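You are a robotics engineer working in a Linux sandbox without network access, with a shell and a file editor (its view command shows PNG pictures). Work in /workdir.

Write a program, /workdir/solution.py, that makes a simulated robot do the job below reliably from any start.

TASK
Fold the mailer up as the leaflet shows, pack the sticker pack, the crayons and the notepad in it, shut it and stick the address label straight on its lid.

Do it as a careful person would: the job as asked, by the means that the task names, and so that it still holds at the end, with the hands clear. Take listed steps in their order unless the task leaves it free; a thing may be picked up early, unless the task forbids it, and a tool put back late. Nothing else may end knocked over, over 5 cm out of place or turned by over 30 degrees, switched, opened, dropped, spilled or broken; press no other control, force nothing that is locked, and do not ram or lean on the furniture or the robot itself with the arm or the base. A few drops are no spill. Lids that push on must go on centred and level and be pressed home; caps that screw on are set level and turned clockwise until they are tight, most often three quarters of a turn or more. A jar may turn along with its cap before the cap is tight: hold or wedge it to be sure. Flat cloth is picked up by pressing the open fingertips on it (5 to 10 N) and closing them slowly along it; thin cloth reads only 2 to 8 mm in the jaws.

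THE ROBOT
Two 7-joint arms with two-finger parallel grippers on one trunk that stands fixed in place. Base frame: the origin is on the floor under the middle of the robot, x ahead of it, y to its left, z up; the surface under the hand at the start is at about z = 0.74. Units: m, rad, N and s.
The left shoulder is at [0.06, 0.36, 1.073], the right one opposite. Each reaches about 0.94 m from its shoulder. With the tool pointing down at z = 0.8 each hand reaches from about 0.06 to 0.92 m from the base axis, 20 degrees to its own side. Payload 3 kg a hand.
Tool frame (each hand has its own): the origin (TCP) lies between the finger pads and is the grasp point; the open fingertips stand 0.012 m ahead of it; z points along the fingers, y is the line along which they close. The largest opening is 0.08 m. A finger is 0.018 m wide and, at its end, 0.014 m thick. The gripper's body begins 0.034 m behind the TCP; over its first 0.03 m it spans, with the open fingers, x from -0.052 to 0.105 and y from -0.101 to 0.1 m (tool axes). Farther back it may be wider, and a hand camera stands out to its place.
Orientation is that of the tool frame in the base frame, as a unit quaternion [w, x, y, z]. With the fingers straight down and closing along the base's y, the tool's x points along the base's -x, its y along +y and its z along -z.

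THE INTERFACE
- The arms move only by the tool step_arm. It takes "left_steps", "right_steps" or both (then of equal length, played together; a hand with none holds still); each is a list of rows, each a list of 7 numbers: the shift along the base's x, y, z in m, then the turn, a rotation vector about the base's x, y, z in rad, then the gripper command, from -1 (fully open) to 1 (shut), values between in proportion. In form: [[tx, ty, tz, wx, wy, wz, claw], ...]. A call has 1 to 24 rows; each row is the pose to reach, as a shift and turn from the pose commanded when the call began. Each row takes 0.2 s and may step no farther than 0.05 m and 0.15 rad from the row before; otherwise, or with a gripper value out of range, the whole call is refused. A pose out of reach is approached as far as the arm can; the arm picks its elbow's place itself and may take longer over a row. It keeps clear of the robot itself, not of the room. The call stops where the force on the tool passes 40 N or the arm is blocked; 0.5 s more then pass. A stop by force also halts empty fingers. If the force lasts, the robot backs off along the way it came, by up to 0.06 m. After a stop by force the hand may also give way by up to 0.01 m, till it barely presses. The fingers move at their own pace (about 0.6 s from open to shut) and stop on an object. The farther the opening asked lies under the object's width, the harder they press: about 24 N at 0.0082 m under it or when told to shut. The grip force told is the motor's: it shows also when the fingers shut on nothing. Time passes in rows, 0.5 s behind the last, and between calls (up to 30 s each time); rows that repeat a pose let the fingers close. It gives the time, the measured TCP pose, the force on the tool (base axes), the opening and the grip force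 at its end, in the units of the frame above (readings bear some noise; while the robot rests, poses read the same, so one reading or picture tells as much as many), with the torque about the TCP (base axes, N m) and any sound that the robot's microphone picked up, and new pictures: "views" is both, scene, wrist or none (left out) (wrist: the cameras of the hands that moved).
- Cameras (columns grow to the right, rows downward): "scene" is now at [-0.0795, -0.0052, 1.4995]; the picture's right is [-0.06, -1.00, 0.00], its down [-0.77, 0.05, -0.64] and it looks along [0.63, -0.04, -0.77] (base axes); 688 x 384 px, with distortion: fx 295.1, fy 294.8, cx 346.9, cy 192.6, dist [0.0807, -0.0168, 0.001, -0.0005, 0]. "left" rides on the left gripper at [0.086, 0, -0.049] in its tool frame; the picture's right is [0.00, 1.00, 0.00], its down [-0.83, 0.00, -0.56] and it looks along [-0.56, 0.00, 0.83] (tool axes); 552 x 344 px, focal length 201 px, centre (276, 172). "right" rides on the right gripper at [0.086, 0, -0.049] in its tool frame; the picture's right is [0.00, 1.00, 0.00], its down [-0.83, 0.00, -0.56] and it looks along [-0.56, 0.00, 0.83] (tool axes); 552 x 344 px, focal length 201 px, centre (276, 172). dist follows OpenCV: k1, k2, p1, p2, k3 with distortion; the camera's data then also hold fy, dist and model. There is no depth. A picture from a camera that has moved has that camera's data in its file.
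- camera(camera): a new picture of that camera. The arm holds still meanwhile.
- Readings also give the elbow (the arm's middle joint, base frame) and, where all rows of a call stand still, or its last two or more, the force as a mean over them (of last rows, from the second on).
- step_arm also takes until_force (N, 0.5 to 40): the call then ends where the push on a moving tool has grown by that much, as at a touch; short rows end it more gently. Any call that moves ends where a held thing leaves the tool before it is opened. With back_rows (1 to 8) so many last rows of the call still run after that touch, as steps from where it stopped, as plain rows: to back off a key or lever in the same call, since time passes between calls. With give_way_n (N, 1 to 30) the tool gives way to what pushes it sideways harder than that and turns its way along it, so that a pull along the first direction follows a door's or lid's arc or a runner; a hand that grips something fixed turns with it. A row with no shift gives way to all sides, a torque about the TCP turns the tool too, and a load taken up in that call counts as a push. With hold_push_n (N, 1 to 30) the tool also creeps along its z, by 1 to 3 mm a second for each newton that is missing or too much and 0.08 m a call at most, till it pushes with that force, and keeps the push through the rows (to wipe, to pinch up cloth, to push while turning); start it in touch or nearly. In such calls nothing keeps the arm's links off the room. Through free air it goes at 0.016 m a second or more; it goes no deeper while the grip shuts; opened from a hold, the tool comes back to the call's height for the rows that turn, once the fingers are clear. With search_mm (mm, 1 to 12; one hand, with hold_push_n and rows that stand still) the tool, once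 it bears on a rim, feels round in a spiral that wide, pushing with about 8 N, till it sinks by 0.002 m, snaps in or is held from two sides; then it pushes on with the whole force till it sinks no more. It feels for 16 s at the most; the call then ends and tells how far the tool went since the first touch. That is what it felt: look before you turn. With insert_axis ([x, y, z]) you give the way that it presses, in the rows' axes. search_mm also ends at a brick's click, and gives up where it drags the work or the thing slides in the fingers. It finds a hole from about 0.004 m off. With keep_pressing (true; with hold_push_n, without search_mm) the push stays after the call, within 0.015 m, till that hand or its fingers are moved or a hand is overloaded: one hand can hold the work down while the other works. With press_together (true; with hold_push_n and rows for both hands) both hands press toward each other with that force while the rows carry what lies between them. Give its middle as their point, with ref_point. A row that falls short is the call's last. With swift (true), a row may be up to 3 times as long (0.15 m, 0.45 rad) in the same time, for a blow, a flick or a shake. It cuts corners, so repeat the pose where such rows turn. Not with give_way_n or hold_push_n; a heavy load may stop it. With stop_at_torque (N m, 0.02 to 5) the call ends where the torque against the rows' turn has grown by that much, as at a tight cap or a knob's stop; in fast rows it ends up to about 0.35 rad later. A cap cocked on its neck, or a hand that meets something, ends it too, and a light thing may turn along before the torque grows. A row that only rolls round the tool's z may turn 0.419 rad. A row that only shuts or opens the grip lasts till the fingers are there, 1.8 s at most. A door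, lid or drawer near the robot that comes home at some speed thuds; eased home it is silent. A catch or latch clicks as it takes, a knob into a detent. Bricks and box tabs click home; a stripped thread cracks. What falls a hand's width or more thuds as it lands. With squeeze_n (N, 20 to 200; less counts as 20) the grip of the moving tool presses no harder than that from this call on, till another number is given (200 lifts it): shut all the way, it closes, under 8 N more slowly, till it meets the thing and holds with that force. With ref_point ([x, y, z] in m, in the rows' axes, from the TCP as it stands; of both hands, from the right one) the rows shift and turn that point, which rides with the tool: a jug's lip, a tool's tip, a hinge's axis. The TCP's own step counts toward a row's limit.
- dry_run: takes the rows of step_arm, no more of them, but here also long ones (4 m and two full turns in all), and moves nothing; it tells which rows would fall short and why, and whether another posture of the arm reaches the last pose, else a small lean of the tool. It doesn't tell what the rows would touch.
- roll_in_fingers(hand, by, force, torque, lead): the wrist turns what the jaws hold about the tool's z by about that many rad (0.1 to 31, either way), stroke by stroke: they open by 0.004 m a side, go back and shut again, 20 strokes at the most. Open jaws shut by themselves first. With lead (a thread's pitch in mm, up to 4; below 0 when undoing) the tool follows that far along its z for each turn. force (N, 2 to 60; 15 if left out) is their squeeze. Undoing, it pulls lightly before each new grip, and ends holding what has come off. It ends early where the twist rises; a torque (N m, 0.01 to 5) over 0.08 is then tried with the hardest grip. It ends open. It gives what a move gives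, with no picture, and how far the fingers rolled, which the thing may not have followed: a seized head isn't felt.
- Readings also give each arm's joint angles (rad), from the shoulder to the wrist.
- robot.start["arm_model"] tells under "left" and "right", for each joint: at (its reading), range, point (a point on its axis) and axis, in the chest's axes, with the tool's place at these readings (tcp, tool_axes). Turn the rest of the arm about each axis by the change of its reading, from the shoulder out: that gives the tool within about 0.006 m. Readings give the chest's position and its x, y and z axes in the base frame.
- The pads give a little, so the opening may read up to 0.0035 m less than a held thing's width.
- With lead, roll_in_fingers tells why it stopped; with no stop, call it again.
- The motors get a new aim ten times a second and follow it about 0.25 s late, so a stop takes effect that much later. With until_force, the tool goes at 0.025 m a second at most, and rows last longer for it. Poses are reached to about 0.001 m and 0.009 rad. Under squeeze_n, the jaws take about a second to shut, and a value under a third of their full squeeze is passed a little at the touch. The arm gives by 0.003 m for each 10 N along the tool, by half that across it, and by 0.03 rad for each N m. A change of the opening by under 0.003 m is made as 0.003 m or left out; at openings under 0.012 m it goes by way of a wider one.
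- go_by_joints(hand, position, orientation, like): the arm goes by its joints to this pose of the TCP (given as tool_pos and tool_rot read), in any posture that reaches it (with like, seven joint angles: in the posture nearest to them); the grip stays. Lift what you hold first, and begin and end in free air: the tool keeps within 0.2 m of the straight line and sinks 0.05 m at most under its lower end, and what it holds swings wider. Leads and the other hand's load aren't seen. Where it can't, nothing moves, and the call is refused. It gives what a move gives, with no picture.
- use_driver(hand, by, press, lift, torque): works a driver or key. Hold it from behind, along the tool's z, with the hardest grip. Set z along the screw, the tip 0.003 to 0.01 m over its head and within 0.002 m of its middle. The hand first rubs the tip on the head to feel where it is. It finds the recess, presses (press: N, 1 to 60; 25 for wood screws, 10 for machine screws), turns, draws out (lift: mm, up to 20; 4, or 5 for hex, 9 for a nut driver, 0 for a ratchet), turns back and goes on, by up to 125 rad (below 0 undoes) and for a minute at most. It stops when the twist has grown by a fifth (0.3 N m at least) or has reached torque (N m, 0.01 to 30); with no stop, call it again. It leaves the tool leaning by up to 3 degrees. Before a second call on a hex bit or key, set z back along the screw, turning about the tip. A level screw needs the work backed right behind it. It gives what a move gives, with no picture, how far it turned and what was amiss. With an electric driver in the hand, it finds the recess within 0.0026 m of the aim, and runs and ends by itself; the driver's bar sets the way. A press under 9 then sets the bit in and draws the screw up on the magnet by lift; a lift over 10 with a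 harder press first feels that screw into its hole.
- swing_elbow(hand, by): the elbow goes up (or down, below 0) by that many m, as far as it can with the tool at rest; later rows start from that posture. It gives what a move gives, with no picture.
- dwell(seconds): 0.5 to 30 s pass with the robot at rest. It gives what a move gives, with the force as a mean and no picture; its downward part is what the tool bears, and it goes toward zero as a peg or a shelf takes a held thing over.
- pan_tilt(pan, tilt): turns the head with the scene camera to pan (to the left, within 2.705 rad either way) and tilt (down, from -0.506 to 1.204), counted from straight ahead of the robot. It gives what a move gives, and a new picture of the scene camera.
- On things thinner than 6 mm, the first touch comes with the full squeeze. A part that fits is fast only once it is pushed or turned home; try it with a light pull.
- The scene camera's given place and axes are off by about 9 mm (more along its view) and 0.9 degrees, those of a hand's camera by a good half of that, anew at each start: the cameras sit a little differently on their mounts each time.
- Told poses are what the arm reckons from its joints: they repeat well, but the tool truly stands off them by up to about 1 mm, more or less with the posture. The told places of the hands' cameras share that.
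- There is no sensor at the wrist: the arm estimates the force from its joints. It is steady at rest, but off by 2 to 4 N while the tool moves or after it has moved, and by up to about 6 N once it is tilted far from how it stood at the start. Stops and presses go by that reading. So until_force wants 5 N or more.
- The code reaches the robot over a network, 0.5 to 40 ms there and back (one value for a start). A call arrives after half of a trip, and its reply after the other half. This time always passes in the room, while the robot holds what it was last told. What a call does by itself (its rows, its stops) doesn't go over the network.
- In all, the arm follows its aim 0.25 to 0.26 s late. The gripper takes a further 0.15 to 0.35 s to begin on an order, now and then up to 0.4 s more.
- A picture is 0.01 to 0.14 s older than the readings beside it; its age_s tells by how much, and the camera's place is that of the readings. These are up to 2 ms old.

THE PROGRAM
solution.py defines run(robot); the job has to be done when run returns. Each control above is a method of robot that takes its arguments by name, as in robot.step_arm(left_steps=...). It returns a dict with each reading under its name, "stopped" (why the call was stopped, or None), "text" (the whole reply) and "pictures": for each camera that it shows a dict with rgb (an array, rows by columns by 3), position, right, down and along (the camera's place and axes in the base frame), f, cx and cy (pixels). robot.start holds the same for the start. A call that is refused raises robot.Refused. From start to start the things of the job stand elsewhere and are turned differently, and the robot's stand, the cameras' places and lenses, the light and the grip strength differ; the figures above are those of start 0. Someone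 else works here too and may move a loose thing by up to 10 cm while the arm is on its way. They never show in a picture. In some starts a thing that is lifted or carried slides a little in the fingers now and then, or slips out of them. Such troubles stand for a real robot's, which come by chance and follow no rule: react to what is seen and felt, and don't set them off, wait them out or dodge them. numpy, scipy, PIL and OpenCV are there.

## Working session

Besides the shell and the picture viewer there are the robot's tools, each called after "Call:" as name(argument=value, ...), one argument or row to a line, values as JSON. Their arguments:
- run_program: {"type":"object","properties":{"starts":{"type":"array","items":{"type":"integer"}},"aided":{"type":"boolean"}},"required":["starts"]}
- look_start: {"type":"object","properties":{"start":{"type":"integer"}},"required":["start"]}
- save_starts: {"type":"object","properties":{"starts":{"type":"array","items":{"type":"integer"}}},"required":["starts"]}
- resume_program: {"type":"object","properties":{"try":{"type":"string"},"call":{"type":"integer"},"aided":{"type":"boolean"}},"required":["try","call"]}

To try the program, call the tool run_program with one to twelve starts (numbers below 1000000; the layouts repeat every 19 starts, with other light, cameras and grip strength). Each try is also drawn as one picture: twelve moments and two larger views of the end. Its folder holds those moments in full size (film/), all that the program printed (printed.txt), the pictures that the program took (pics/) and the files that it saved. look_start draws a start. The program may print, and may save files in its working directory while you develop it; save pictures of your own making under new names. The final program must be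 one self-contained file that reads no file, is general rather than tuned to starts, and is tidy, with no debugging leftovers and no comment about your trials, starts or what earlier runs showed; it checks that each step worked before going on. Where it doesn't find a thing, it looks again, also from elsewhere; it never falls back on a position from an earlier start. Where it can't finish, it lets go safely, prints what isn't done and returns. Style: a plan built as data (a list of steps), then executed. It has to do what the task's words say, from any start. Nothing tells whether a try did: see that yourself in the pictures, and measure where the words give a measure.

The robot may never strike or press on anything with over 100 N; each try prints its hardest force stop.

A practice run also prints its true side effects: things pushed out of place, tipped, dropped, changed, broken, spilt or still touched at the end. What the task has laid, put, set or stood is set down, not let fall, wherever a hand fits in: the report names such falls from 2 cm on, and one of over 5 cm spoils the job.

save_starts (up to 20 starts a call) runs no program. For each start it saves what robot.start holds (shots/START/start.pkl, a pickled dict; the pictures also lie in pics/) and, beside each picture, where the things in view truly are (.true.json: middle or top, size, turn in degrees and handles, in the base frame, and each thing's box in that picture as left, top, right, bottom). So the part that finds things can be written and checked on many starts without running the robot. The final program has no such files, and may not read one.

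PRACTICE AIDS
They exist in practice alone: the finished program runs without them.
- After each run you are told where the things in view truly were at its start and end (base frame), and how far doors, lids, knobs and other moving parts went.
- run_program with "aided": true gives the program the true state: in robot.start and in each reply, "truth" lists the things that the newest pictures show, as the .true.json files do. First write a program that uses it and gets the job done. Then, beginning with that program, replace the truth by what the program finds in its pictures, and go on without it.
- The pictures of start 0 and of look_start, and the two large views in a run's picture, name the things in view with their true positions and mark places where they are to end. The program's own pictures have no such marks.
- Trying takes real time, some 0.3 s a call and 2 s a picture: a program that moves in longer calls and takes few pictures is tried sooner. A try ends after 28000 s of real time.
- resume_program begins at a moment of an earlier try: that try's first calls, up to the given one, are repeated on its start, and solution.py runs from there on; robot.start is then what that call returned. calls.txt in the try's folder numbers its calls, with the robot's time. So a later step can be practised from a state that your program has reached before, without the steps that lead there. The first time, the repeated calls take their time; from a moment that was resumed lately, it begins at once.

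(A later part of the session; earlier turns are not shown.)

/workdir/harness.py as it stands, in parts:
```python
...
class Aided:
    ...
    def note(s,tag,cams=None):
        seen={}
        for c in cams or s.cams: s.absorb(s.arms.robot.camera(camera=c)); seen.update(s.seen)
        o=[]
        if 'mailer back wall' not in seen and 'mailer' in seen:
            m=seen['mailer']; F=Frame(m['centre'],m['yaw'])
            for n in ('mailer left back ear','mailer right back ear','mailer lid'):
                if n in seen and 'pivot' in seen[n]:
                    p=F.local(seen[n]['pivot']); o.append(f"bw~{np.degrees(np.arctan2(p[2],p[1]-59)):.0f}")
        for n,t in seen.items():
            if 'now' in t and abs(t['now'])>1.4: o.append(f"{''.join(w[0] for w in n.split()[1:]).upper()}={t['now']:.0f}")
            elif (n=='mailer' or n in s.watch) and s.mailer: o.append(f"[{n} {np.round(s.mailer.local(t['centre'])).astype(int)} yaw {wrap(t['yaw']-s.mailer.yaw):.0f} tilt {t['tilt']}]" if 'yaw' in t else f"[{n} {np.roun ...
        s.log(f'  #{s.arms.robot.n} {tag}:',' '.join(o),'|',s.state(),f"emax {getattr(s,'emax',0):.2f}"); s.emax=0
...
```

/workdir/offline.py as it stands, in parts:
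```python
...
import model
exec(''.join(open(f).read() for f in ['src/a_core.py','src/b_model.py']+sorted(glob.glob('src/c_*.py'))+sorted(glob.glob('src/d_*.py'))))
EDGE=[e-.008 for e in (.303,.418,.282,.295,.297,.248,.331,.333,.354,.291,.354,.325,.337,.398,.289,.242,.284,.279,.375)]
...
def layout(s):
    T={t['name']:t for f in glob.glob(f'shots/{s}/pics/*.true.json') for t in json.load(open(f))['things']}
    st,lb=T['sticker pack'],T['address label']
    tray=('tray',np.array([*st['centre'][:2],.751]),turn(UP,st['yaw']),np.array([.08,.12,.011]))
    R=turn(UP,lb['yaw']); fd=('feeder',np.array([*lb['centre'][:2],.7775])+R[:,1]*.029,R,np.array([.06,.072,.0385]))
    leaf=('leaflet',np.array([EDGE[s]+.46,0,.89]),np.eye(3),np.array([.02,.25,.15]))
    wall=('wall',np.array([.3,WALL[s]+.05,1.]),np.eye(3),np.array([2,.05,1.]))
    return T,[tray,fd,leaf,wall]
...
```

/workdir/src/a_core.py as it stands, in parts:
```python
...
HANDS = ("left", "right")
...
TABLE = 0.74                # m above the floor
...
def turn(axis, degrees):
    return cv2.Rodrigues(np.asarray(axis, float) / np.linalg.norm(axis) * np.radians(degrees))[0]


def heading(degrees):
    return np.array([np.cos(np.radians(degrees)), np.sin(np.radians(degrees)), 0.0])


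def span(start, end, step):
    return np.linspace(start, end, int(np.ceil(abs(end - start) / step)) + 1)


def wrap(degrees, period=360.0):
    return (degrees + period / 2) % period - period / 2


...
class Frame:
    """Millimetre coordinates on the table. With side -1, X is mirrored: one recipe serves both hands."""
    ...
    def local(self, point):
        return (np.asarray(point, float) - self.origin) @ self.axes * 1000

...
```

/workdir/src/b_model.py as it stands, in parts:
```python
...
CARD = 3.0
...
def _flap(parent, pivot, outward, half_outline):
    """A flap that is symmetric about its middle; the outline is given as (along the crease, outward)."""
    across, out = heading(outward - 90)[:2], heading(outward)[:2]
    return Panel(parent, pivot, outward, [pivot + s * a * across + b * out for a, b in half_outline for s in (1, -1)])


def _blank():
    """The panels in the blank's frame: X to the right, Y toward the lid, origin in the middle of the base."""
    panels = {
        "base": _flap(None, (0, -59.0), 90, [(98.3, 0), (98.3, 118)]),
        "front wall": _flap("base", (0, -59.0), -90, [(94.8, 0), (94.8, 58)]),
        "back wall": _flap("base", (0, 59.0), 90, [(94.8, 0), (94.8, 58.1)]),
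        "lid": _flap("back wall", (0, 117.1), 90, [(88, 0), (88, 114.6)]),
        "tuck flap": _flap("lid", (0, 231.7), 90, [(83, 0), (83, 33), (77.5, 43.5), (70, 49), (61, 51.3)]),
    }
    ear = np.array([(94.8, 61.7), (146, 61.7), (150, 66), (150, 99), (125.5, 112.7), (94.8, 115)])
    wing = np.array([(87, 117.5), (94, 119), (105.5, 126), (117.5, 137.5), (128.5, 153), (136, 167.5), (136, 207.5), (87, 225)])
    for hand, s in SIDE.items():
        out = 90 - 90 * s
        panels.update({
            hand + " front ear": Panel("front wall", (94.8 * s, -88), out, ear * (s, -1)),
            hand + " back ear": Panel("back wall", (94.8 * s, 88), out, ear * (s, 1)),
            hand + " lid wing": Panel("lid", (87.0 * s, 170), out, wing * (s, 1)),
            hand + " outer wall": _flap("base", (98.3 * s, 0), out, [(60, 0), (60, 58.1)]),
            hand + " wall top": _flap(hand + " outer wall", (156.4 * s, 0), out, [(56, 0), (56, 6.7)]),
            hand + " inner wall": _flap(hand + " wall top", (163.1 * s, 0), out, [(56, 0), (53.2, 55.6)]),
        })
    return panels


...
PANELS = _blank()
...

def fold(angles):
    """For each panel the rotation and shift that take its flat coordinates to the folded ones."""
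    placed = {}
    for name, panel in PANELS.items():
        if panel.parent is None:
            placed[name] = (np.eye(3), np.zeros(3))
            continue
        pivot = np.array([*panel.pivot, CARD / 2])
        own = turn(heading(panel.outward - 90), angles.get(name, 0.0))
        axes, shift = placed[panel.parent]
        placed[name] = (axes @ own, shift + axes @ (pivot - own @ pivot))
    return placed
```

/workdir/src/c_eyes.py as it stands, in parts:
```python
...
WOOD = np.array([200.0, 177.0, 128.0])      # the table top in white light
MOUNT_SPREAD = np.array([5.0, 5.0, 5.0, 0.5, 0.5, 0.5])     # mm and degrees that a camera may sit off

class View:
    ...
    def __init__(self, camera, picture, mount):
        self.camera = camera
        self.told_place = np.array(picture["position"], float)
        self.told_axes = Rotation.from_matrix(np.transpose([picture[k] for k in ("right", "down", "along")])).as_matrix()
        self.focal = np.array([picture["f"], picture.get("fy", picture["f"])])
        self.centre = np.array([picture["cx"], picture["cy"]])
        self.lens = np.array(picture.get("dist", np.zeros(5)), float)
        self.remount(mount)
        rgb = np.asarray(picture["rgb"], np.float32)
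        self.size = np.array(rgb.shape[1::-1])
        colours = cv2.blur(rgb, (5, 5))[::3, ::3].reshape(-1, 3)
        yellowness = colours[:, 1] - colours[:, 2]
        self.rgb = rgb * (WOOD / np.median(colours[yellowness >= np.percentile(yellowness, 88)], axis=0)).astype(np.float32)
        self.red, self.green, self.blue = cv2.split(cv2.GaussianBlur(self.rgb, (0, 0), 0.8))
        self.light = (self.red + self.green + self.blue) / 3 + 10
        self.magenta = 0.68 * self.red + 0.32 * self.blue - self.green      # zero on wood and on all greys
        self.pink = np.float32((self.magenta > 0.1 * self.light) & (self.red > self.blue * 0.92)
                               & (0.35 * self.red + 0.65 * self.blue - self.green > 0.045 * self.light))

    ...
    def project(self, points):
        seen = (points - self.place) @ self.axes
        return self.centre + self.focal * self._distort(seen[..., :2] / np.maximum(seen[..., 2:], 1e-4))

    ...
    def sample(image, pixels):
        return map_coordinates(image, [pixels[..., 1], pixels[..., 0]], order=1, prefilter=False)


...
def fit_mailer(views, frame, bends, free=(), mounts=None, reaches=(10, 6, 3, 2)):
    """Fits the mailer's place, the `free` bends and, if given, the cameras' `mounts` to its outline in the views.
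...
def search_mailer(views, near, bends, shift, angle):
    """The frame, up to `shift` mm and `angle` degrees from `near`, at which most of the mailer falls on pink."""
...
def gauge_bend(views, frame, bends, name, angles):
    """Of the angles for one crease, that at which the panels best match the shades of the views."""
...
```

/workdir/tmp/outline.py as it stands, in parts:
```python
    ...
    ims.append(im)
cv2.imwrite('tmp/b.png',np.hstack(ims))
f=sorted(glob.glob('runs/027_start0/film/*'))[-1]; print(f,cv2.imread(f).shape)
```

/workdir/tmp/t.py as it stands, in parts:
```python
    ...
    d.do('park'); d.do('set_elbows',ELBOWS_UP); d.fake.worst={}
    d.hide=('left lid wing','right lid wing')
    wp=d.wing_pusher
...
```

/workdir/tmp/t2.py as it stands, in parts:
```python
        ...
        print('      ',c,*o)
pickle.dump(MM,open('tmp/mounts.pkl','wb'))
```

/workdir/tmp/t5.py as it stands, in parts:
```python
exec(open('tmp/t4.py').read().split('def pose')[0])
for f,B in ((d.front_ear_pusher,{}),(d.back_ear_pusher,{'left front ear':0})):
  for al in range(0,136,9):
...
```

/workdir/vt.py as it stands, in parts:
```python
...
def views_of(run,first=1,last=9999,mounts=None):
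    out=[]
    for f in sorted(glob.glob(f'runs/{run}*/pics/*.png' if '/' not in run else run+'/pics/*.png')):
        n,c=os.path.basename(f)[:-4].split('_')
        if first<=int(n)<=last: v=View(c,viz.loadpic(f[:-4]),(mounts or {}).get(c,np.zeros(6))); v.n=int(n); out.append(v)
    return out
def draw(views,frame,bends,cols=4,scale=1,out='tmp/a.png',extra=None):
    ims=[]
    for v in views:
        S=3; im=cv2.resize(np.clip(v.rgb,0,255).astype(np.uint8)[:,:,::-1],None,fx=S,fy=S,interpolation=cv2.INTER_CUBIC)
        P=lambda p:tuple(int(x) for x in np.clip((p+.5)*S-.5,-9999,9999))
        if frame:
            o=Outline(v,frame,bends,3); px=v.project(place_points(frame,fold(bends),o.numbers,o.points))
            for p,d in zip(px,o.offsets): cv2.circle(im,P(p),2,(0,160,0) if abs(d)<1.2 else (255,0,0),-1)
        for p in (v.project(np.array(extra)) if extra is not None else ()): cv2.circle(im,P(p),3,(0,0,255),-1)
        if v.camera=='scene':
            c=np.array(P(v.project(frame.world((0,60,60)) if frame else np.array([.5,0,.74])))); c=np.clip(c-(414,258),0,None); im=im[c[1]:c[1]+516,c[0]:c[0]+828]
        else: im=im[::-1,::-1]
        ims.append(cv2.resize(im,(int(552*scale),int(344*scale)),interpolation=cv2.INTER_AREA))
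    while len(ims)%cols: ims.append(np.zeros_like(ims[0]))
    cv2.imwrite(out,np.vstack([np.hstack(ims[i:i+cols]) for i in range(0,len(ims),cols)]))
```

```bash
cd /workdir; for r in runs/03[0-9]* runs/04[0-7]*; do echo "== $r $(ls $r/pics | grep png | grep -v 000_ | sed 's/.png//; s/_scene/s/; s/_left/l/; s/_right/r/' | tr '\n' ' ')"; done | cut -c1-260; grep -h '#' runs/043*/log.txt | cut -c1-130; grep -h '#' runs/040*/log.txt | cut -c1-130
```

```text
== runs/030_start0 037s 038l 039r 042s 043l 044r 048s 049l 050r 055s 056l 057r 063s 064l 065r 073s 074l 075r 078s 079l 080r 087s 088l 089r 099s 100l 101r 104s 105l 106r 114s 115l 116r 
== runs/031_start0 119r 120s 121l 122r 125s 126l 127r 129s 130l 131r 134s 135l 136r 142s 143l 144r 147s 148l 149r 
== runs/032_start0 120r 123s 124l 125r 
== runs/033_start0 120r 
== runs/034_start0 120r 123s 124l 125r 128s 129l 130r 134s 135l 136r 142s 143l 144r 150s 151l 152r 155s 156l 157r 160s 161l 162r 165s 166l 167r 169s 170l 171r 175s 176l 177r 179s 180l 181r 183s 184l 185r 187s 188l 189r 191s 192l 193r 
== runs/035_start0 120r 123s 124l 125r 138s 139l 140r 142s 143l 144r 149s 150l 151r 164s 165l 166r 173s 174l 175r 181s 182l 183r 186s 187l 188r 191s 192l 193r 197s 198l 199r 204s 205l 206r 208s 209l 210r 212s 213l 214r 216s 217l 218r 220s 221l 222r 224s 225l 2
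== runs/036_start0 184s 185l 186r 188s 189l 190r 192s 193l 194r 196s 197l 198r 200s 201l 202r 205s 206l 207r 210s 211l 212r 214s 215l 216r 218s 219l 220r 222s 223l 224r 226s 227l 228r 230s 231l 232r 234s 235l 236r 238s 239l 240r 
== runs/037_start0 120r 123s 137s 138r 140s 141r 145s 146r 149s 150r 154s 155r 160s 161r 165s 166r 169s 170r 174s 175r 184s 185r 189s 190r 193s 194r 198s 199r 201s 202r 206s 207r 210s 211r 217s 218r 
== runs/038_start0 120r 123s 124l 125r 
== runs/039_start0 120r 123s 124l 125r 139s 140l 141r 144s 145l 146r 158s 159l 160r 174s 175l 176r 187s 188l 189r 194s 195l 196r 198s 199l 200r 208s 209l 210r 212s 213l 214r 221s 222l 223r 225s 226l 227r 229s 230l 231r 233s 234l 235r 237s 238l 239r 241s 242l 2
== runs/040_start0 160s 161l 162r 169s 
== runs/041_start0 161s 162l 163r 171s 183l 188l 190s 191l 199l 202l 209l 210r 212l 213r 215l 216r 218l 219r 222l 223r 225l 226r 228l 229r 231l 232r 
== runs/042_start0 185r 187r 189r 191r 193r 196r 
== runs/043_start0 161s 162l 163r 182s 201s 202r 204s 205r 208s 209r 211s 212r 217s 218r 225s 226r 228s 229r 236r 238r 240r 242r 244r 247r 249r 251r 254r 258s 259l 260r 
== runs/044_start0 234s 235r 238s 239r 246r 248r 250r 252r 254r 257r 259r 261r 264r 268s 269l 270r 
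== runs/045_start0 262r 264r 266r 268r 271r 273r 275r 277s 278l 279r 
== runs/046_start0 263r 265r 267r 269r 271r 273r 275r 277r 279s 280l 281r 
== runs/047_start0 002r 004r 011r 016r 019r 
  #135 BACK: bw~84 bw~85 L=10 | l -330,430,190 F 2,0,-2 o0 e36 | r 330,430,190 F 1,0,0 o0 e37 emax 0.00
  #153 carried: bw~79 bw~79 [mailer [ 1 17  1] yaw 0 tilt 0] L=9 FW=81 | l -430,-20,190 F 0,-0,0 o0 e36 | r 230,-20,190 F 0,1,0 o0
  #172 ear: [mailer [-1  1  1] yaw 0 tilt 0] LBE=162 BW=72 L=9 FW=91 | l -44,41,25 F -2,-0,3 o3 e16 | r 187,1,4 F -2,-1,12 o70 e32
  #175 back ear: bw~72 bw~72 [mailer [-1  1  2] yaw 0 tilt 0] LBE=88 | l -122,2,71 F 1,-0,0 o30 e21 | r 187,1,4 F -1,-1,12 o70 e32
  #179 ear: [mailer [0 4 2] yaw -1 tilt 0] LBE=88 FW=80 BW=72 | l -71,-24,36 F -1,-0,-1 o0 e16 | r 188,1,4 F -0,-0,11 o70 e32 emax
  #182 ears: bw~73 bw~71 [mailer [0 4 2] yaw -1 tilt 0] LFE=78 LBE=88 | l -143,-29,84 F -1,-1,-1 o0 e22 | r 188,1,4 F -0,-0,12 o70
  #188 pinched: bw~73 [mailer [ 0 -1  1] yaw 0 tilt 0] LFE=77 FW=90 LBE=88 | l -143,-29,84 F -2,1,-1 o0 e22 | r 79,-59,34 F 3,-1,8
  #196 up: bw~76 bw~73 [mailer [1 2 1] yaw -1 tilt 0] LIW=4 LWT=4 LOW=84 LFE=89 FW=89 LBE=88 L=8 | l -77,-9,94 F -2,1,-2 o60 e22 |
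  #199 rest: bw~75 [mailer [0 1 1] yaw 0 tilt 0] LFE=85 LOW=40 FW=90 LBE=88 | l -132,-29,78 F 1,-1,-2 o79 e25 | r 80,-58,34 F 2,2,
  #206 roll: bw~73 [mailer [2 0 1] yaw 0 tilt 0] LWT=58 LOW=90 LIW=16 LFE=90 LBE=99 FW=90 | l -118,-6,69 F -3,-1,1 o64 e20 | r 80,
  #208 roll: bw~73 [mailer [2 0 1] yaw 0 tilt 0] LWT=57 LOW=91 LIW=37 LFE=97 LBE=101 FW=90 | l -105,-5,62 F -5,-1,10 o64 e19 | r 8
  #210 roll: bw~73 [mailer [2 0 1] yaw 0 tilt 0] LWT=38 LIW=82 LOW=90 LFE=90 LBE=95 FW=90 | l -94,-6,48 F -1,1,4 o65 e18 | r 80,-5
  #212 roll: bw~73 [mailer [1 0 1] yaw 0 tilt 0] LOW=89 LIW=99 LWT=36 LFE=90 LBE=90 FW=90 | l -90,-6,32 F 2,1,8 o65 e17 | r 80,-59
  #214 clamp: [mailer [-2  0  1] yaw 0 tilt 0] LIW=104 LOW=89 LWT=34 LFE=89 LBE=89 FW=89 BW=75 | l -81,-6,26 F 0,-1,8 o43 e16 | r 
  #216 clamp: [mailer [-2  0  1] yaw 1 tilt 0] LIW=111 LOW=89 LWT=34 LFE=90 LBE=89 FW=89 BW=76 | l -84,-6,25 F 4,-1,5 o35 e16 | r 
  #218 clamp: [mailer [-4 -1  1] yaw 1 tilt 0] LIW=112 LOW=89 LWT=35 LFE=90 LBE=89 FW=89 BW=76 | l -87,-7,25 F 9,-2,4 o32 e16 | r 
  #220 clamp: [mailer [-4 -1  1] yaw 1 tilt 0] LIW=113 LOW=89 LWT=37 LFE=90 LBE=89 FW=89 BW=77 | l -89,-7,25 F 10,-3,4 o29 e16 | r
  #223 open: bw~78 [mailer [-1 -1  2] yaw 0 tilt 0] LIW=65 FW=90 LWT=29 LFE=86 LBE=86 LOW=50 | l -96,-7,120 F -2,-0,-0 o50 e21 | r
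  #229 END: bw~76 bw~77 [mailer [0 5 1] yaw 1 tilt 0] LIW=65 LWT=29 LFE=80 LBE=86 LOW=50 FW=81 L=8 | l -95,-6,120 F -2,-0,0 o50 e2
  #135 BACK: bw~84 bw~85 L=10 | l -330,430,190 F 2,0,-2 o0 e36 | r 330,430,190 F 1,0,0 o0 e37 emax 0.00
  #142 carried: [mailer [2 0 2] yaw 0 tilt 0] FW=90 BW=81 L=9 | l -410,10,190 F -1,0,-2 o0 e36 | r 76,-59,34 F -1,-0,10 o3 e21 ema
```

```bash
cd /workdir; for r in 030 031 035 039 046; do echo == $r; grep -h '#' runs/$r*/log.txt | cut -d'|' -f1 | cut -c1-120; done | head -70; grep -n "Frame(\[" runs/030*/solution.py runs/039*/solution.py runs/046*/solution.py | tail -12 | cut -c1-200
```

```text
== 030
  #31 BACK:  
  #36 seesaw: [mailer [ 0 -3 24] yaw 0 tilt 13] FW=-4 
  #42 hooked: [mailer [ 1 -2 13] yaw -1 tilt 7] 
  #48 stage 1: [mailer [ 1 -2  1] yaw -1 tilt 0] BW=53 L=12 
  #55 FRONT: [mailer [ 1 -2  2] yaw -1 tilt 0] BW=21 
  #63 deep: [mailer [-2  5  1] yaw -2 tilt 0] FW=136 BW=20 RFE=-3 LFE=-3 
  #67 held: [mailer [-2  5  1] yaw -2 tilt 0] FW=137 LFE=-4 RFE=-4 
  #75 BACK2: [mailer [-2  9 22] yaw -2 tilt 20] FW=81 
  #85 deep: [mailer [ 0 -4  2] yaw 0 tilt 0] L=10 FW=81 BW=136 
  #89 held: [mailer [ 0 -4  2] yaw 0 tilt 0] L=9 FW=81 RBE=-4 BW=137 
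  #98 EARS: [mailer [ 0 -6  2] yaw -1 tilt 0] 
== 031
  #101 EARS:  
  #106 pinched: [mailer [ 1 -1  2] yaw 0 tilt 0] FW=90 BW=76 
  #110 carried: [mailer [2 0 2] yaw 0 tilt 0] FW=90 BW=76 
  #115 ear: [mailer [2 0 2] yaw 0 tilt 0] LFE=133 FW=90 BW=75 
  #122 ear: [mailer [3 1 1] yaw 0 tilt 0] LBE=124 LFE=70 FW=90 BW=76 
  #127 ears: [mailer [2 0 1] yaw 0 tilt 0] LBE=64 FW=90 LFE=70 
== 035
  #103 EARS:  
  #117 pinched: [mailer [1 0 2] yaw 0 tilt 0] FW=90 BW=76 
  #121 carried: [mailer [1 0 2] yaw 0 tilt 0] FW=90 BW=76 
  #128 ear: [mailer [1 0 2] yaw 0 tilt 0] FW=90 BW=76 LFE=132 
  #142 ear: [mailer [2 0 1] yaw 0 tilt 0] LBE=126 LFE=69 FW=90 BW=70 
  #151 ears: [mailer [1 0 2] yaw 0 tilt 0] LBE=66 FW=90 LFE=69 
  #159 lifted: [mailer [ 1 -7 26] yaw 0 tilt 24] FW=66 LFE=69 LBE=65 
  #164 hooked: [mailer [1 1 2] yaw 0 tilt 1] LIW=8 LWT=9 FW=89 LFE=69 LOW=10 LBE=65 
  #169 up: [mailer [1 0 2] yaw 0 tilt 0] FW=90 LFE=69 LBE=65 BW=70 
  #175 rest: [mailer [1 0 2] yaw 0 tilt 0] FW=90 LWT=32 LFE=69 LOW=5 LBE=65 
  #182 roll: [mailer [ 1 -1  2] yaw 0 tilt 0] FW=90 LFE=69 LBE=65 LWT=32 LOW=5 
  #186 roll: [mailer [ 1 -1  1] yaw 0 tilt 0] FW=90 LFE=69 LBE=65 LOW=5 LWT=32 
  #190 roll: [mailer [ 1 -1  2] yaw 0 tilt 0] LFE=69 FW=90 LBE=65 LOW=5 LWT=32 
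  #194 roll: [mailer [ 1 -1  2] yaw 0 tilt 0] LFE=69 FW=90 LBE=65 LOW=5 LWT=32 
  #198 roll: [mailer [ 1 -1  2] yaw 0 tilt 0] LFE=69 LBE=65 FW=90 LOW=5 LWT=32 BW=70 
  #202 roll: [mailer [ 1 -1  1] yaw 0 tilt 0] LFE=70 LBE=65 FW=92 LWT=32 BW=70 
== 039
  #103 locate: bw~79 bw~80 
  #118 deep: [mailer [-1 -5  2] yaw 2 tilt 0] L=25 FW=81 RBE=-5 BW=140 
  #122 held: [mailer [-1 -5  2] yaw 2 tilt 0] L=22 FW=81 RBE=-12 BW=142 
  #135 BACK: bw~84 bw~85 [mailer [-1 -5  1] yaw 1 tilt 0] L=10 
  #150 carried: [mailer [ -2 -46   1] yaw -3 tilt 0] L=10 BW=84 FW=81 
  #163 ear: [mailer [ 75 -63   1] yaw -7 tilt 0] L=9 BW=76 
  #170 ear: bw~74 bw~76 bw~76 [mailer [ 75 -63   1] yaw -7 tilt 0] L=9 
  #174 ears: bw~74 bw~76 bw~76 [mailer [ 75 -63   1] yaw -7 tilt 0] L=9 
  #184 up: bw~74 bw~76 bw~76 [mailer [ 75 -63   1] yaw -7 tilt 0] L=9 
  #188 rest: bw~74 bw~76 bw~76 [mailer [ 75 -63   1] yaw -7 tilt 0] L=9 
  #197 roll: bw~74 bw~76 bw~76 [mailer [ 75 -63   1] yaw -7 tilt 0] L=9 
  #201 roll: bw~74 bw~76 bw~76 [mailer [ 75 -63   1] yaw -7 tilt 0] L=9 
  #205 roll: bw~74 bw~76 bw~76 [mailer [ 75 -63   1] yaw -7 tilt 0] L=9 
  #209 roll: bw~74 bw~76 bw~76 [mailer [ 75 -63   1] yaw -7 tilt 0] L=9 
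  #213 clamp: bw~74 bw~76 bw~76 [mailer [ 75 -63   1] yaw -7 tilt 0] L=9 
  #217 clamp: bw~74 bw~76 bw~76 [mailer [ 75 -63   1] yaw -7 tilt 0] L=9 
  #221 clamp: bw~74 bw~76 bw~76 [mailer [ 75 -63   1] yaw -7 tilt 0] L=9 
  #225 clamp: bw~74 bw~76 bw~76 [mailer [ 75 -63   1] yaw -7 tilt 0] L=9 
  #230 open: bw~74 bw~76 bw~76 [mailer [ 75 -63   1] yaw -7 tilt 0] L=9 
  #242 END: bw~76 bw~76 [mailer [ 75 -63   1] yaw -7 tilt 0] L=9 
== 046
  #225 clamp (84, 27, 17): [mailer [-3 -1  3] yaw 1 tilt 1] LIW=74 LOW=89 LFE=90 FW=90 BW=86 L=9 
  #227 clamp (95, 27, 0): [mailer [-1 -1  2] yaw 0 tilt 0] LIW=110 LOW=90 LFE=90 LBE=90 FW=90 BW=85 
  #229 clamp (95, 22, 0): [mailer [-1 -1  1] yaw 0 tilt 0] LIW=109 LOW=90 LFE=90 LBE=90 FW=90 BW=85 
  #231 clamp (95, 19, 0): [mailer [-1 -1  1] yaw 0 tilt 0] LIW=109 LOW=90 LFE=90 LBE=90 FW=90 BW=85 
  #233 clamp (95, 16, 0): [mailer [-1 -1  1] yaw 0 tilt 0] LIW=104 LOW=90 LFE=90 LBE=90 FW=90 BW=85 
  #235 clamp (95, 13, 0): [mailer [-1 -1  1] yaw 0 tilt 0] LIW=100 LOW=90 LFE=90 LBE=90 FW=90 BW=86 
  #237 eased: [mailer [ 0 -1  1] yaw 0 tilt 0] LOW=90 LIW=95 LFE=90 LBE=90 FW=90 BW=88 
  #239 open: [mailer [ 0 -1  2] yaw 0 tilt 0] LIW=95 LOW=90 LFE=90 LBE=90 FW=90 BW=88 
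  #243 END: bw~88 bw~87 [mailer [ 0 -1  2] yaw 0 tilt 0] LWT=84 FW=90 LIW=95 LOW=90 LFE=90 LBE=90 L=7 
runs/030_start0/solution.py:471:        f=lambda v:','.join(f'{x:.0f}' for x in v); m=s.mailer or Frame([0,0,.74],-90)
runs/030_start0/solution.py:492:        m=s.T['mailer']; s.mailer=Frame([*m['centre'][:2],.74],m['yaw'])
runs/039_start0/solution.py:541:        f=lambda v:','.join(f'{x:.0f}' for x in v); m=s.mailer or Frame([0,0,.74],-90)
runs/039_start0/solution.py:570:        m=s.T['mailer']; s.mailer=Frame([*m['centre'][:2],.74],m['yaw'])
runs/039_start0/solution.py:579:    j.carry('right',Frame([.42,-.08,.74],-90)); j.note('carried')
runs/046_start0/solution.py:559:        f=lambda v:','.join(f'{x:.0f}' for x in v); m=s.mailer or Frame([0,0,.74],-90)
runs/046_start0/solution.py:588:        m=s.T['mailer']; s.mailer=Frame([*m['centre'][:2],.74],m['yaw'])
runs/046_start0/solution.py:593:    j.mailer=Frame([.467,-.101,.74],-90); j.cams=('right',)
```

```bash
cd /workdir; python3 - <<'E'
s=open('src/b_model.py').read()
s=s.replace('''"base": _flap(None, (0, -59.0), 90, [(98.3, 0), (98.3, 118)]),''','''"base": _flap(None, (0, 59.0), -90, [(98.3, 0), (98.3, 118)]),''')
s=s[:s.index('def fold(angles)')]+'''def fold(angles):
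    """For each panel the rotation and shift that take its flat coordinates to the folded ones.

    The base's own angle is how far the mailer has rocked back over its rear crease.
    """
    placed = {}
    for name, panel in PANELS.items():
        pivot = np.array([*panel.pivot, CARD / 2])
        own = turn(heading(panel.outward - 90), angles.get(name, 0.0))
        axes, shift = placed.get(panel.parent, (np.eye(3), np.zeros(3)))
        placed[name] = (axes @ own, shift + axes @ (pivot - own @ pivot))
    return placed
'''
open('src/b_model.py','w').write(s)
s=open('src/c_eyes.py').read()
s=s.replace("np.array([5.0, 5.0, 5.0, 0.5","np.array([5.0, 5.0, 10.0, 0.5")
open('src/c_eyes.py','w').write(s)
E
cat > tmp/t3.py <<'E'
exec(open('vt.py').read())
import pickle; M=pickle.load(open('tmp/mounts.pkl','rb'))[0]
def test(run,a,b,bends,free,gauges=(),near=Frame((.44,-.1,.74),-90),show=None):
    V=views_of(run,a,b,M); t0=time.process_time()
    F=search_mailer(V,near,bends,100,30); t1=time.process_time()
    F,B,sh=fit_mailer(V,F,bends,free); t2=time.process_time()
    g={n:gauge_bend(V,F,B,n,span(0,120,6)) for n in gauges}; t3=time.process_time()
    print(run,a,np.round(F.origin[:2]*1000,1),f'{F.yaw:.1f} share {sh:.2f}',{n:round(B[n],1) for n in free},{k:int(v) for k,v in g.items()},f't {t1-t0:.1f} {t2-t1:.1f} {t3-t2:.1f}')
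    print('      single',*[f"{v.camera[0]} {np.round(F.local(f.origin)[:2],1)} {f.yaw-F.yaw:.1f} {[round(b[n]-B[n]) for n in free]} {s:.2f}" for v in V for f,b,s in [fit_mailer([v],F,B,free)]])
    if show: draw(V,F,B,3,1,show)
EARS=[f'{h} {e} ear' for h in HANDS for e in ('front','back')]
FREE=('base','back wall','lid','front wall')
test('030',63,65,{'back wall':30},FREE,('back wall','front wall'))
test('030',87,89,{'back wall':30,'front wall':80,'base':10},FREE,('base','back wall','front wall'),show='tmp/m1.png')
test('030',114,116,{'back wall':82,'front wall':80,'lid':9},FREE,['back wall','front wall']+EARS)
test('043',161,163,{'back wall':78,'front wall':80,'lid':9},FREE,['back wall','front wall']+EARS)
L={'back wall':80,'front wall':80,'lid':9,'left front ear':80,'left back ear':85}
test('035',164,166,L,FREE,EARS)
test('043',258,260,{**L,'left outer wall':50,'left wall top':29,'left inner wall':65},FREE,EARS+['left outer wall'])
L={'back wall':88,'front wall':90,'lid':8,**{'left '+n:90 for n in ('front ear','back ear','outer wall','wall top','inner wall')}}
test('046',279,281,L,FREE[:3],EARS[2:]+['left outer wall','left inner wall','right outer wall'],show='tmp/m2.png')
L.update({'right '+n:90 for n in ('front ear','back ear','outer wall','wall top','inner wall')})
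test('049',344,346,L,FREE[:3],['left outer wall','left inner wall','right outer wall','right inner wall','left lid wing','tuck flap'],near=Frame((.44,0,.74),-90),show='tmp/b.png')
cv2.imwrite('tmp/a.png',np.vstack([cv2.imread(f'tmp/{n}.png') for n in ('m1','m2','b')]))
E
python3 tmp/t3.py
```

```text
030 63 [377.5 -80.9] -90.4 share 0.94 {'base': np.float64(-0.5), 'back wall': np.float64(20.5), 'lid': np.float64(0.9), 'front wall': np.float64(1.8)} {'back wall': 18, 'front wall': 0} t 0.1 0.1 0.3
      single s [ 0.4 -0.4] -0.1 [1, 2, -4, -2] 0.93 l [0.1 0.4] 0.2 [0, 0, 0, 0] 0.91 r [-0.2  0.1] -0.0 [0, -1, 1, 0] 0.98
030 87 [383.  -79.3] -92.7 share 0.89 {'base': np.float64(19.3), 'back wall': np.float64(18.7), 'lid': np.float64(1.0), 'front wall': np.float64(82.6)} {'base': 18, 'back wall': 18, 'front wall': 78} t 0.1 0.1 0.5
      single s [0.  0.5] -0.0 [0, -1, -1, 2] 0.83 l [0.  0.2] 0.1 [0, 0, 0, 0] 0.99 r [-0.2 -0. ] 0.0 [0, 0, 0, -2] 0.96
030 114 [379.8 -78.4] -93.5 share 0.97 {'base': np.float64(-0.7), 'back wall': np.float64(78.6), 'lid': np.float64(1.4), 'front wall': np.float64(86.6)} {'back wall': 78, 'front wall': 84, 'left front ear': 0, 'left back ear': 0, 'right front ear': 0, 'right back ear': 0} t 0.1 0.1 0.6
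      single s [1.4 0.1] 0.0 [0, -1, 2, 5] 1.00 l [-1.6  0.1] 0.2 [1, 1, 0, 0] 0.60 r [-1.   2.5] -0.6 [-8, -7, -1, 0] 0.88
043 161 [375.  -78.4] -92.8 share 0.97 {'base': np.float64(-0.3), 'back wall': np.float64(84.6), 'lid': np.float64(9.6), 'front wall': np.float64(64.6)} {'back wall': 84, 'front wall': 78, 'left front ear': 12, 'left back ear': 0, 'right front ear': 120, 'right back ear': 0} t 0.1 0.1 0.6
      single s [1.  0.6] 0.0 [0, 0, 0, 0] 1.00 l [-0.8  0.8] 0.4 [0, 0, 0, 0] 0.58 r [-0.8  1.3] -0.3 [-7, -7, 0, 0] 0.82
035 164 [417.9 -79.4] -90.4 share 0.45 {'base': np.float64(3.3), 'back wall': np.float64(65.0), 'lid': np.float64(9.2), 'front wall': np.float64(89.9)} {'left front ear': 36, 'left back ear': 120, 'right front ear': 12, 'right back ear': 102} t 0.1 0.1 0.4
      single s [1.7 3. ] 0.4 [-3, -3, 2, 2] 0.44 l [-1.2 -2.1] -0.9 [0, 0, 0, 0] 0.33 r [2.2 2.3] 0.1 [-3, 0, 0, 0] 0.63
043 258 [ 477.3 -100.5] -89.4 share 0.60 {'base': np.float64(-0.0), 'back wall': np.float64(82.7), 'lid': np.float64(3.3), 'front wall': np.float64(76.1)} {'left front ear': 84, 'left back ear': 102, 'right front ear': 0, 'right back ear': 0, 'left outer wall': 54} t 0.1 0.1 0.7
      single s [ 0.  -8.2] 0.1 [3, 1, 1, 2] 0.58 l [0.3 0.1] 0.3 [0, 1, -3, 0] 0.78 r [-1.1 -5.2] 0.1 [0, -6, -3, 5] 0.72
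046 279 [ 516.4 -129.5] -46.7 share 0.14 {'base': np.float64(-4.7), 'back wall': np.float64(94.0), 'lid': np.float64(6.1)} {'right front ear': 36, 'right back ear': 42, 'left outer wall': 120, 'left inner wall': 42, 'right outer wall': 114} t 0.1 0.1 0.7
      single s [-2.5 -1. ] 4.4 [-2, 5, -5] 0.16 l [ 6.8 -1.5] -0.4 [-8, 0, 0] 0.09 r [ -7.8 -13.7] -28.5 [0, 0, 0] 0.05
049 344 [470.7   3.4] -89.0 share 0.95 {'base': np.float64(1.0), 'back wall': np.float64(89.5), 'lid': np.float64(8.8)} {'left outer wall': 90, 'left inner wall': 96, 'right outer wall': 90, 'right inner wall': 96, 'left lid wing': 0, 'tuck flap': 0} t 0.1 0.1 0.6
      single s [  0.9 -10.2] 0.2 [7, -8, 15] 0.94 l [1.1 0.8] 0.4 [-1, -1, -1] 0.92 r [-1.8  1.2] 0.1 [-1, 0, -2] 0.93
```

View /workdir/tmp/a.png

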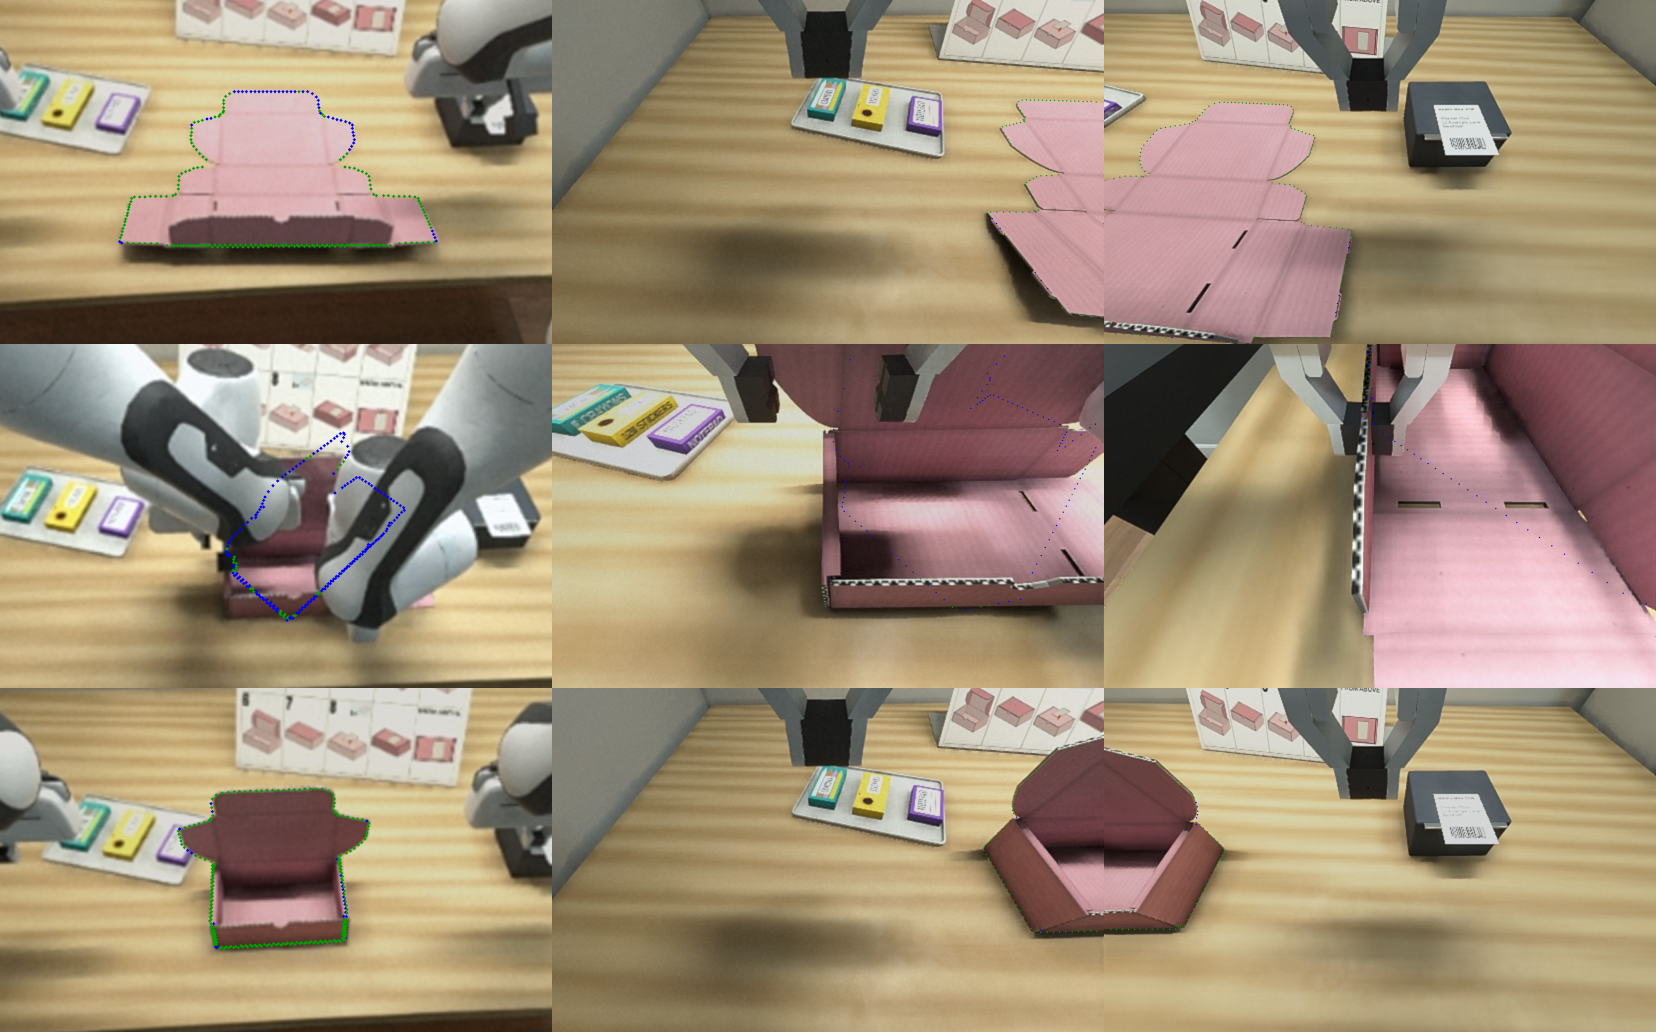

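```bash
cd /workdir; sed -i 's/(self.magenta > 0.1 \* self.light)/(self.magenta > 0.075 * self.light)/; s/> 0.045 \* self.light/> 0.035 * self.light/' src/c_eyes.py; cat > tmp/t4.py <<'E'
exec(open('vt.py').read())
out=[]
for s in range(19):
    T,_=layout(s); m=T['mailer']; V=views_of(f'shots/{s}',0,0); S=[v for v in V if v.camera=='scene']
    F=search_mailer(S,Frame((.5,-.08,.74),-90),{},200,180); M={c:np.zeros(6) for c in('scene','left','right')}
    F2=Frame([*m['centre'][:2],.74],m['yaw']); e=f"{np.round(1000*(F.origin-m['centre'])[:2])} {wrap(F.yaw-m['yaw']):.0f}"
    F,B,share=fit_mailer(V,F2,{},mounts=M,reaches=(14,10,6,3,2,2)); v=S[0]
    off=F.origin[0]-m['centre'][0]; xs=np.arange(.15,.55,.001); o=[]
    for ys in (np.linspace(-.4,-.1,60),np.linspace(0,.3,60)):
        px=v.project(np.stack(np.broadcast_arrays(xs[:,None],ys,TABLE),-1)); w=v.sample(v.rgb[...,1],px); ok=v.sample(cv2.dilate(v.pink,np.ones((5,5))),px)==0
        both=ok[6:]&ok[:-6]; r=((w[6:]-w[:-6])*both).sum(1)/np.maximum(both.sum(1),15); o.append(xs[3:-3][r.argmax()]-off)
    print(s,'search',e,f'share {share:.2f}',np.round(o,3),round(EDGE[s],3)); out.append(round(float(np.max(o)),3))
print(out)
E
python3 tmp/t4.py
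```

```text
0 search [15. 15.] 0 share 0.97 [0.29  0.291] 0.295
1 search [-23.   1.] 1 share 0.95 [0.439 0.44 ] 0.41
2 search [-10.   5.] 0 share 0.99 [0.292 0.291] 0.274
3 search [-2.  6.] 1 share 0.97 [0.341 0.341] 0.287
4 search [11. 14.] 0 share 0.98 [0.29  0.289] 0.289
5 search [10.  4.] 2 share 0.99 [0.241 0.239] 0.24
6 search [-11.  -6.] 1 share 0.98 [0.34 0.34] 0.323
7 search [-5.  1.] -2 share 0.86 [0.341 0.344] 0.325
8 search [15. 15.] 0 share 0.98 [0.341 0.339] 0.346
9 search [ 0. 10.] 0 share 1.00 [0.291 0.29 ] 0.283
10 search [19. -9.] 2 share 0.99 [0.342 0.339] 0.346
11 search [-14.   5.] -2 share 0.99 [0.339 0.342] 0.317
12 search [17. 13.] 1 share 0.99 [0.34  0.341] 0.329
13 search [19.  8.] 1 share 0.97 [0.391 0.39 ] 0.39
14 search [ 8. -0.] 1 share 0.99 [0.292 0.288] 0.281
15 search [10.  4.] -1 share 0.99 [0.24  0.239] 0.234
16 search [-3.  8.] -2 share 0.99 [0.29  0.291] 0.276
17 search [77.  8.] 119 share 0.99 [0.291 0.291] 0.271
18 search [-8. 16.] -1 share 0.97 [0.389 0.392] 0.367
[0.291, 0.44, 0.292, 0.341, 0.29, 0.241, 0.34, 0.344, 0.341, 0.291, 0.342, 0.342, 0.341, 0.391, 0.292, 0.24, 0.291, 0.291, 0.392]
```

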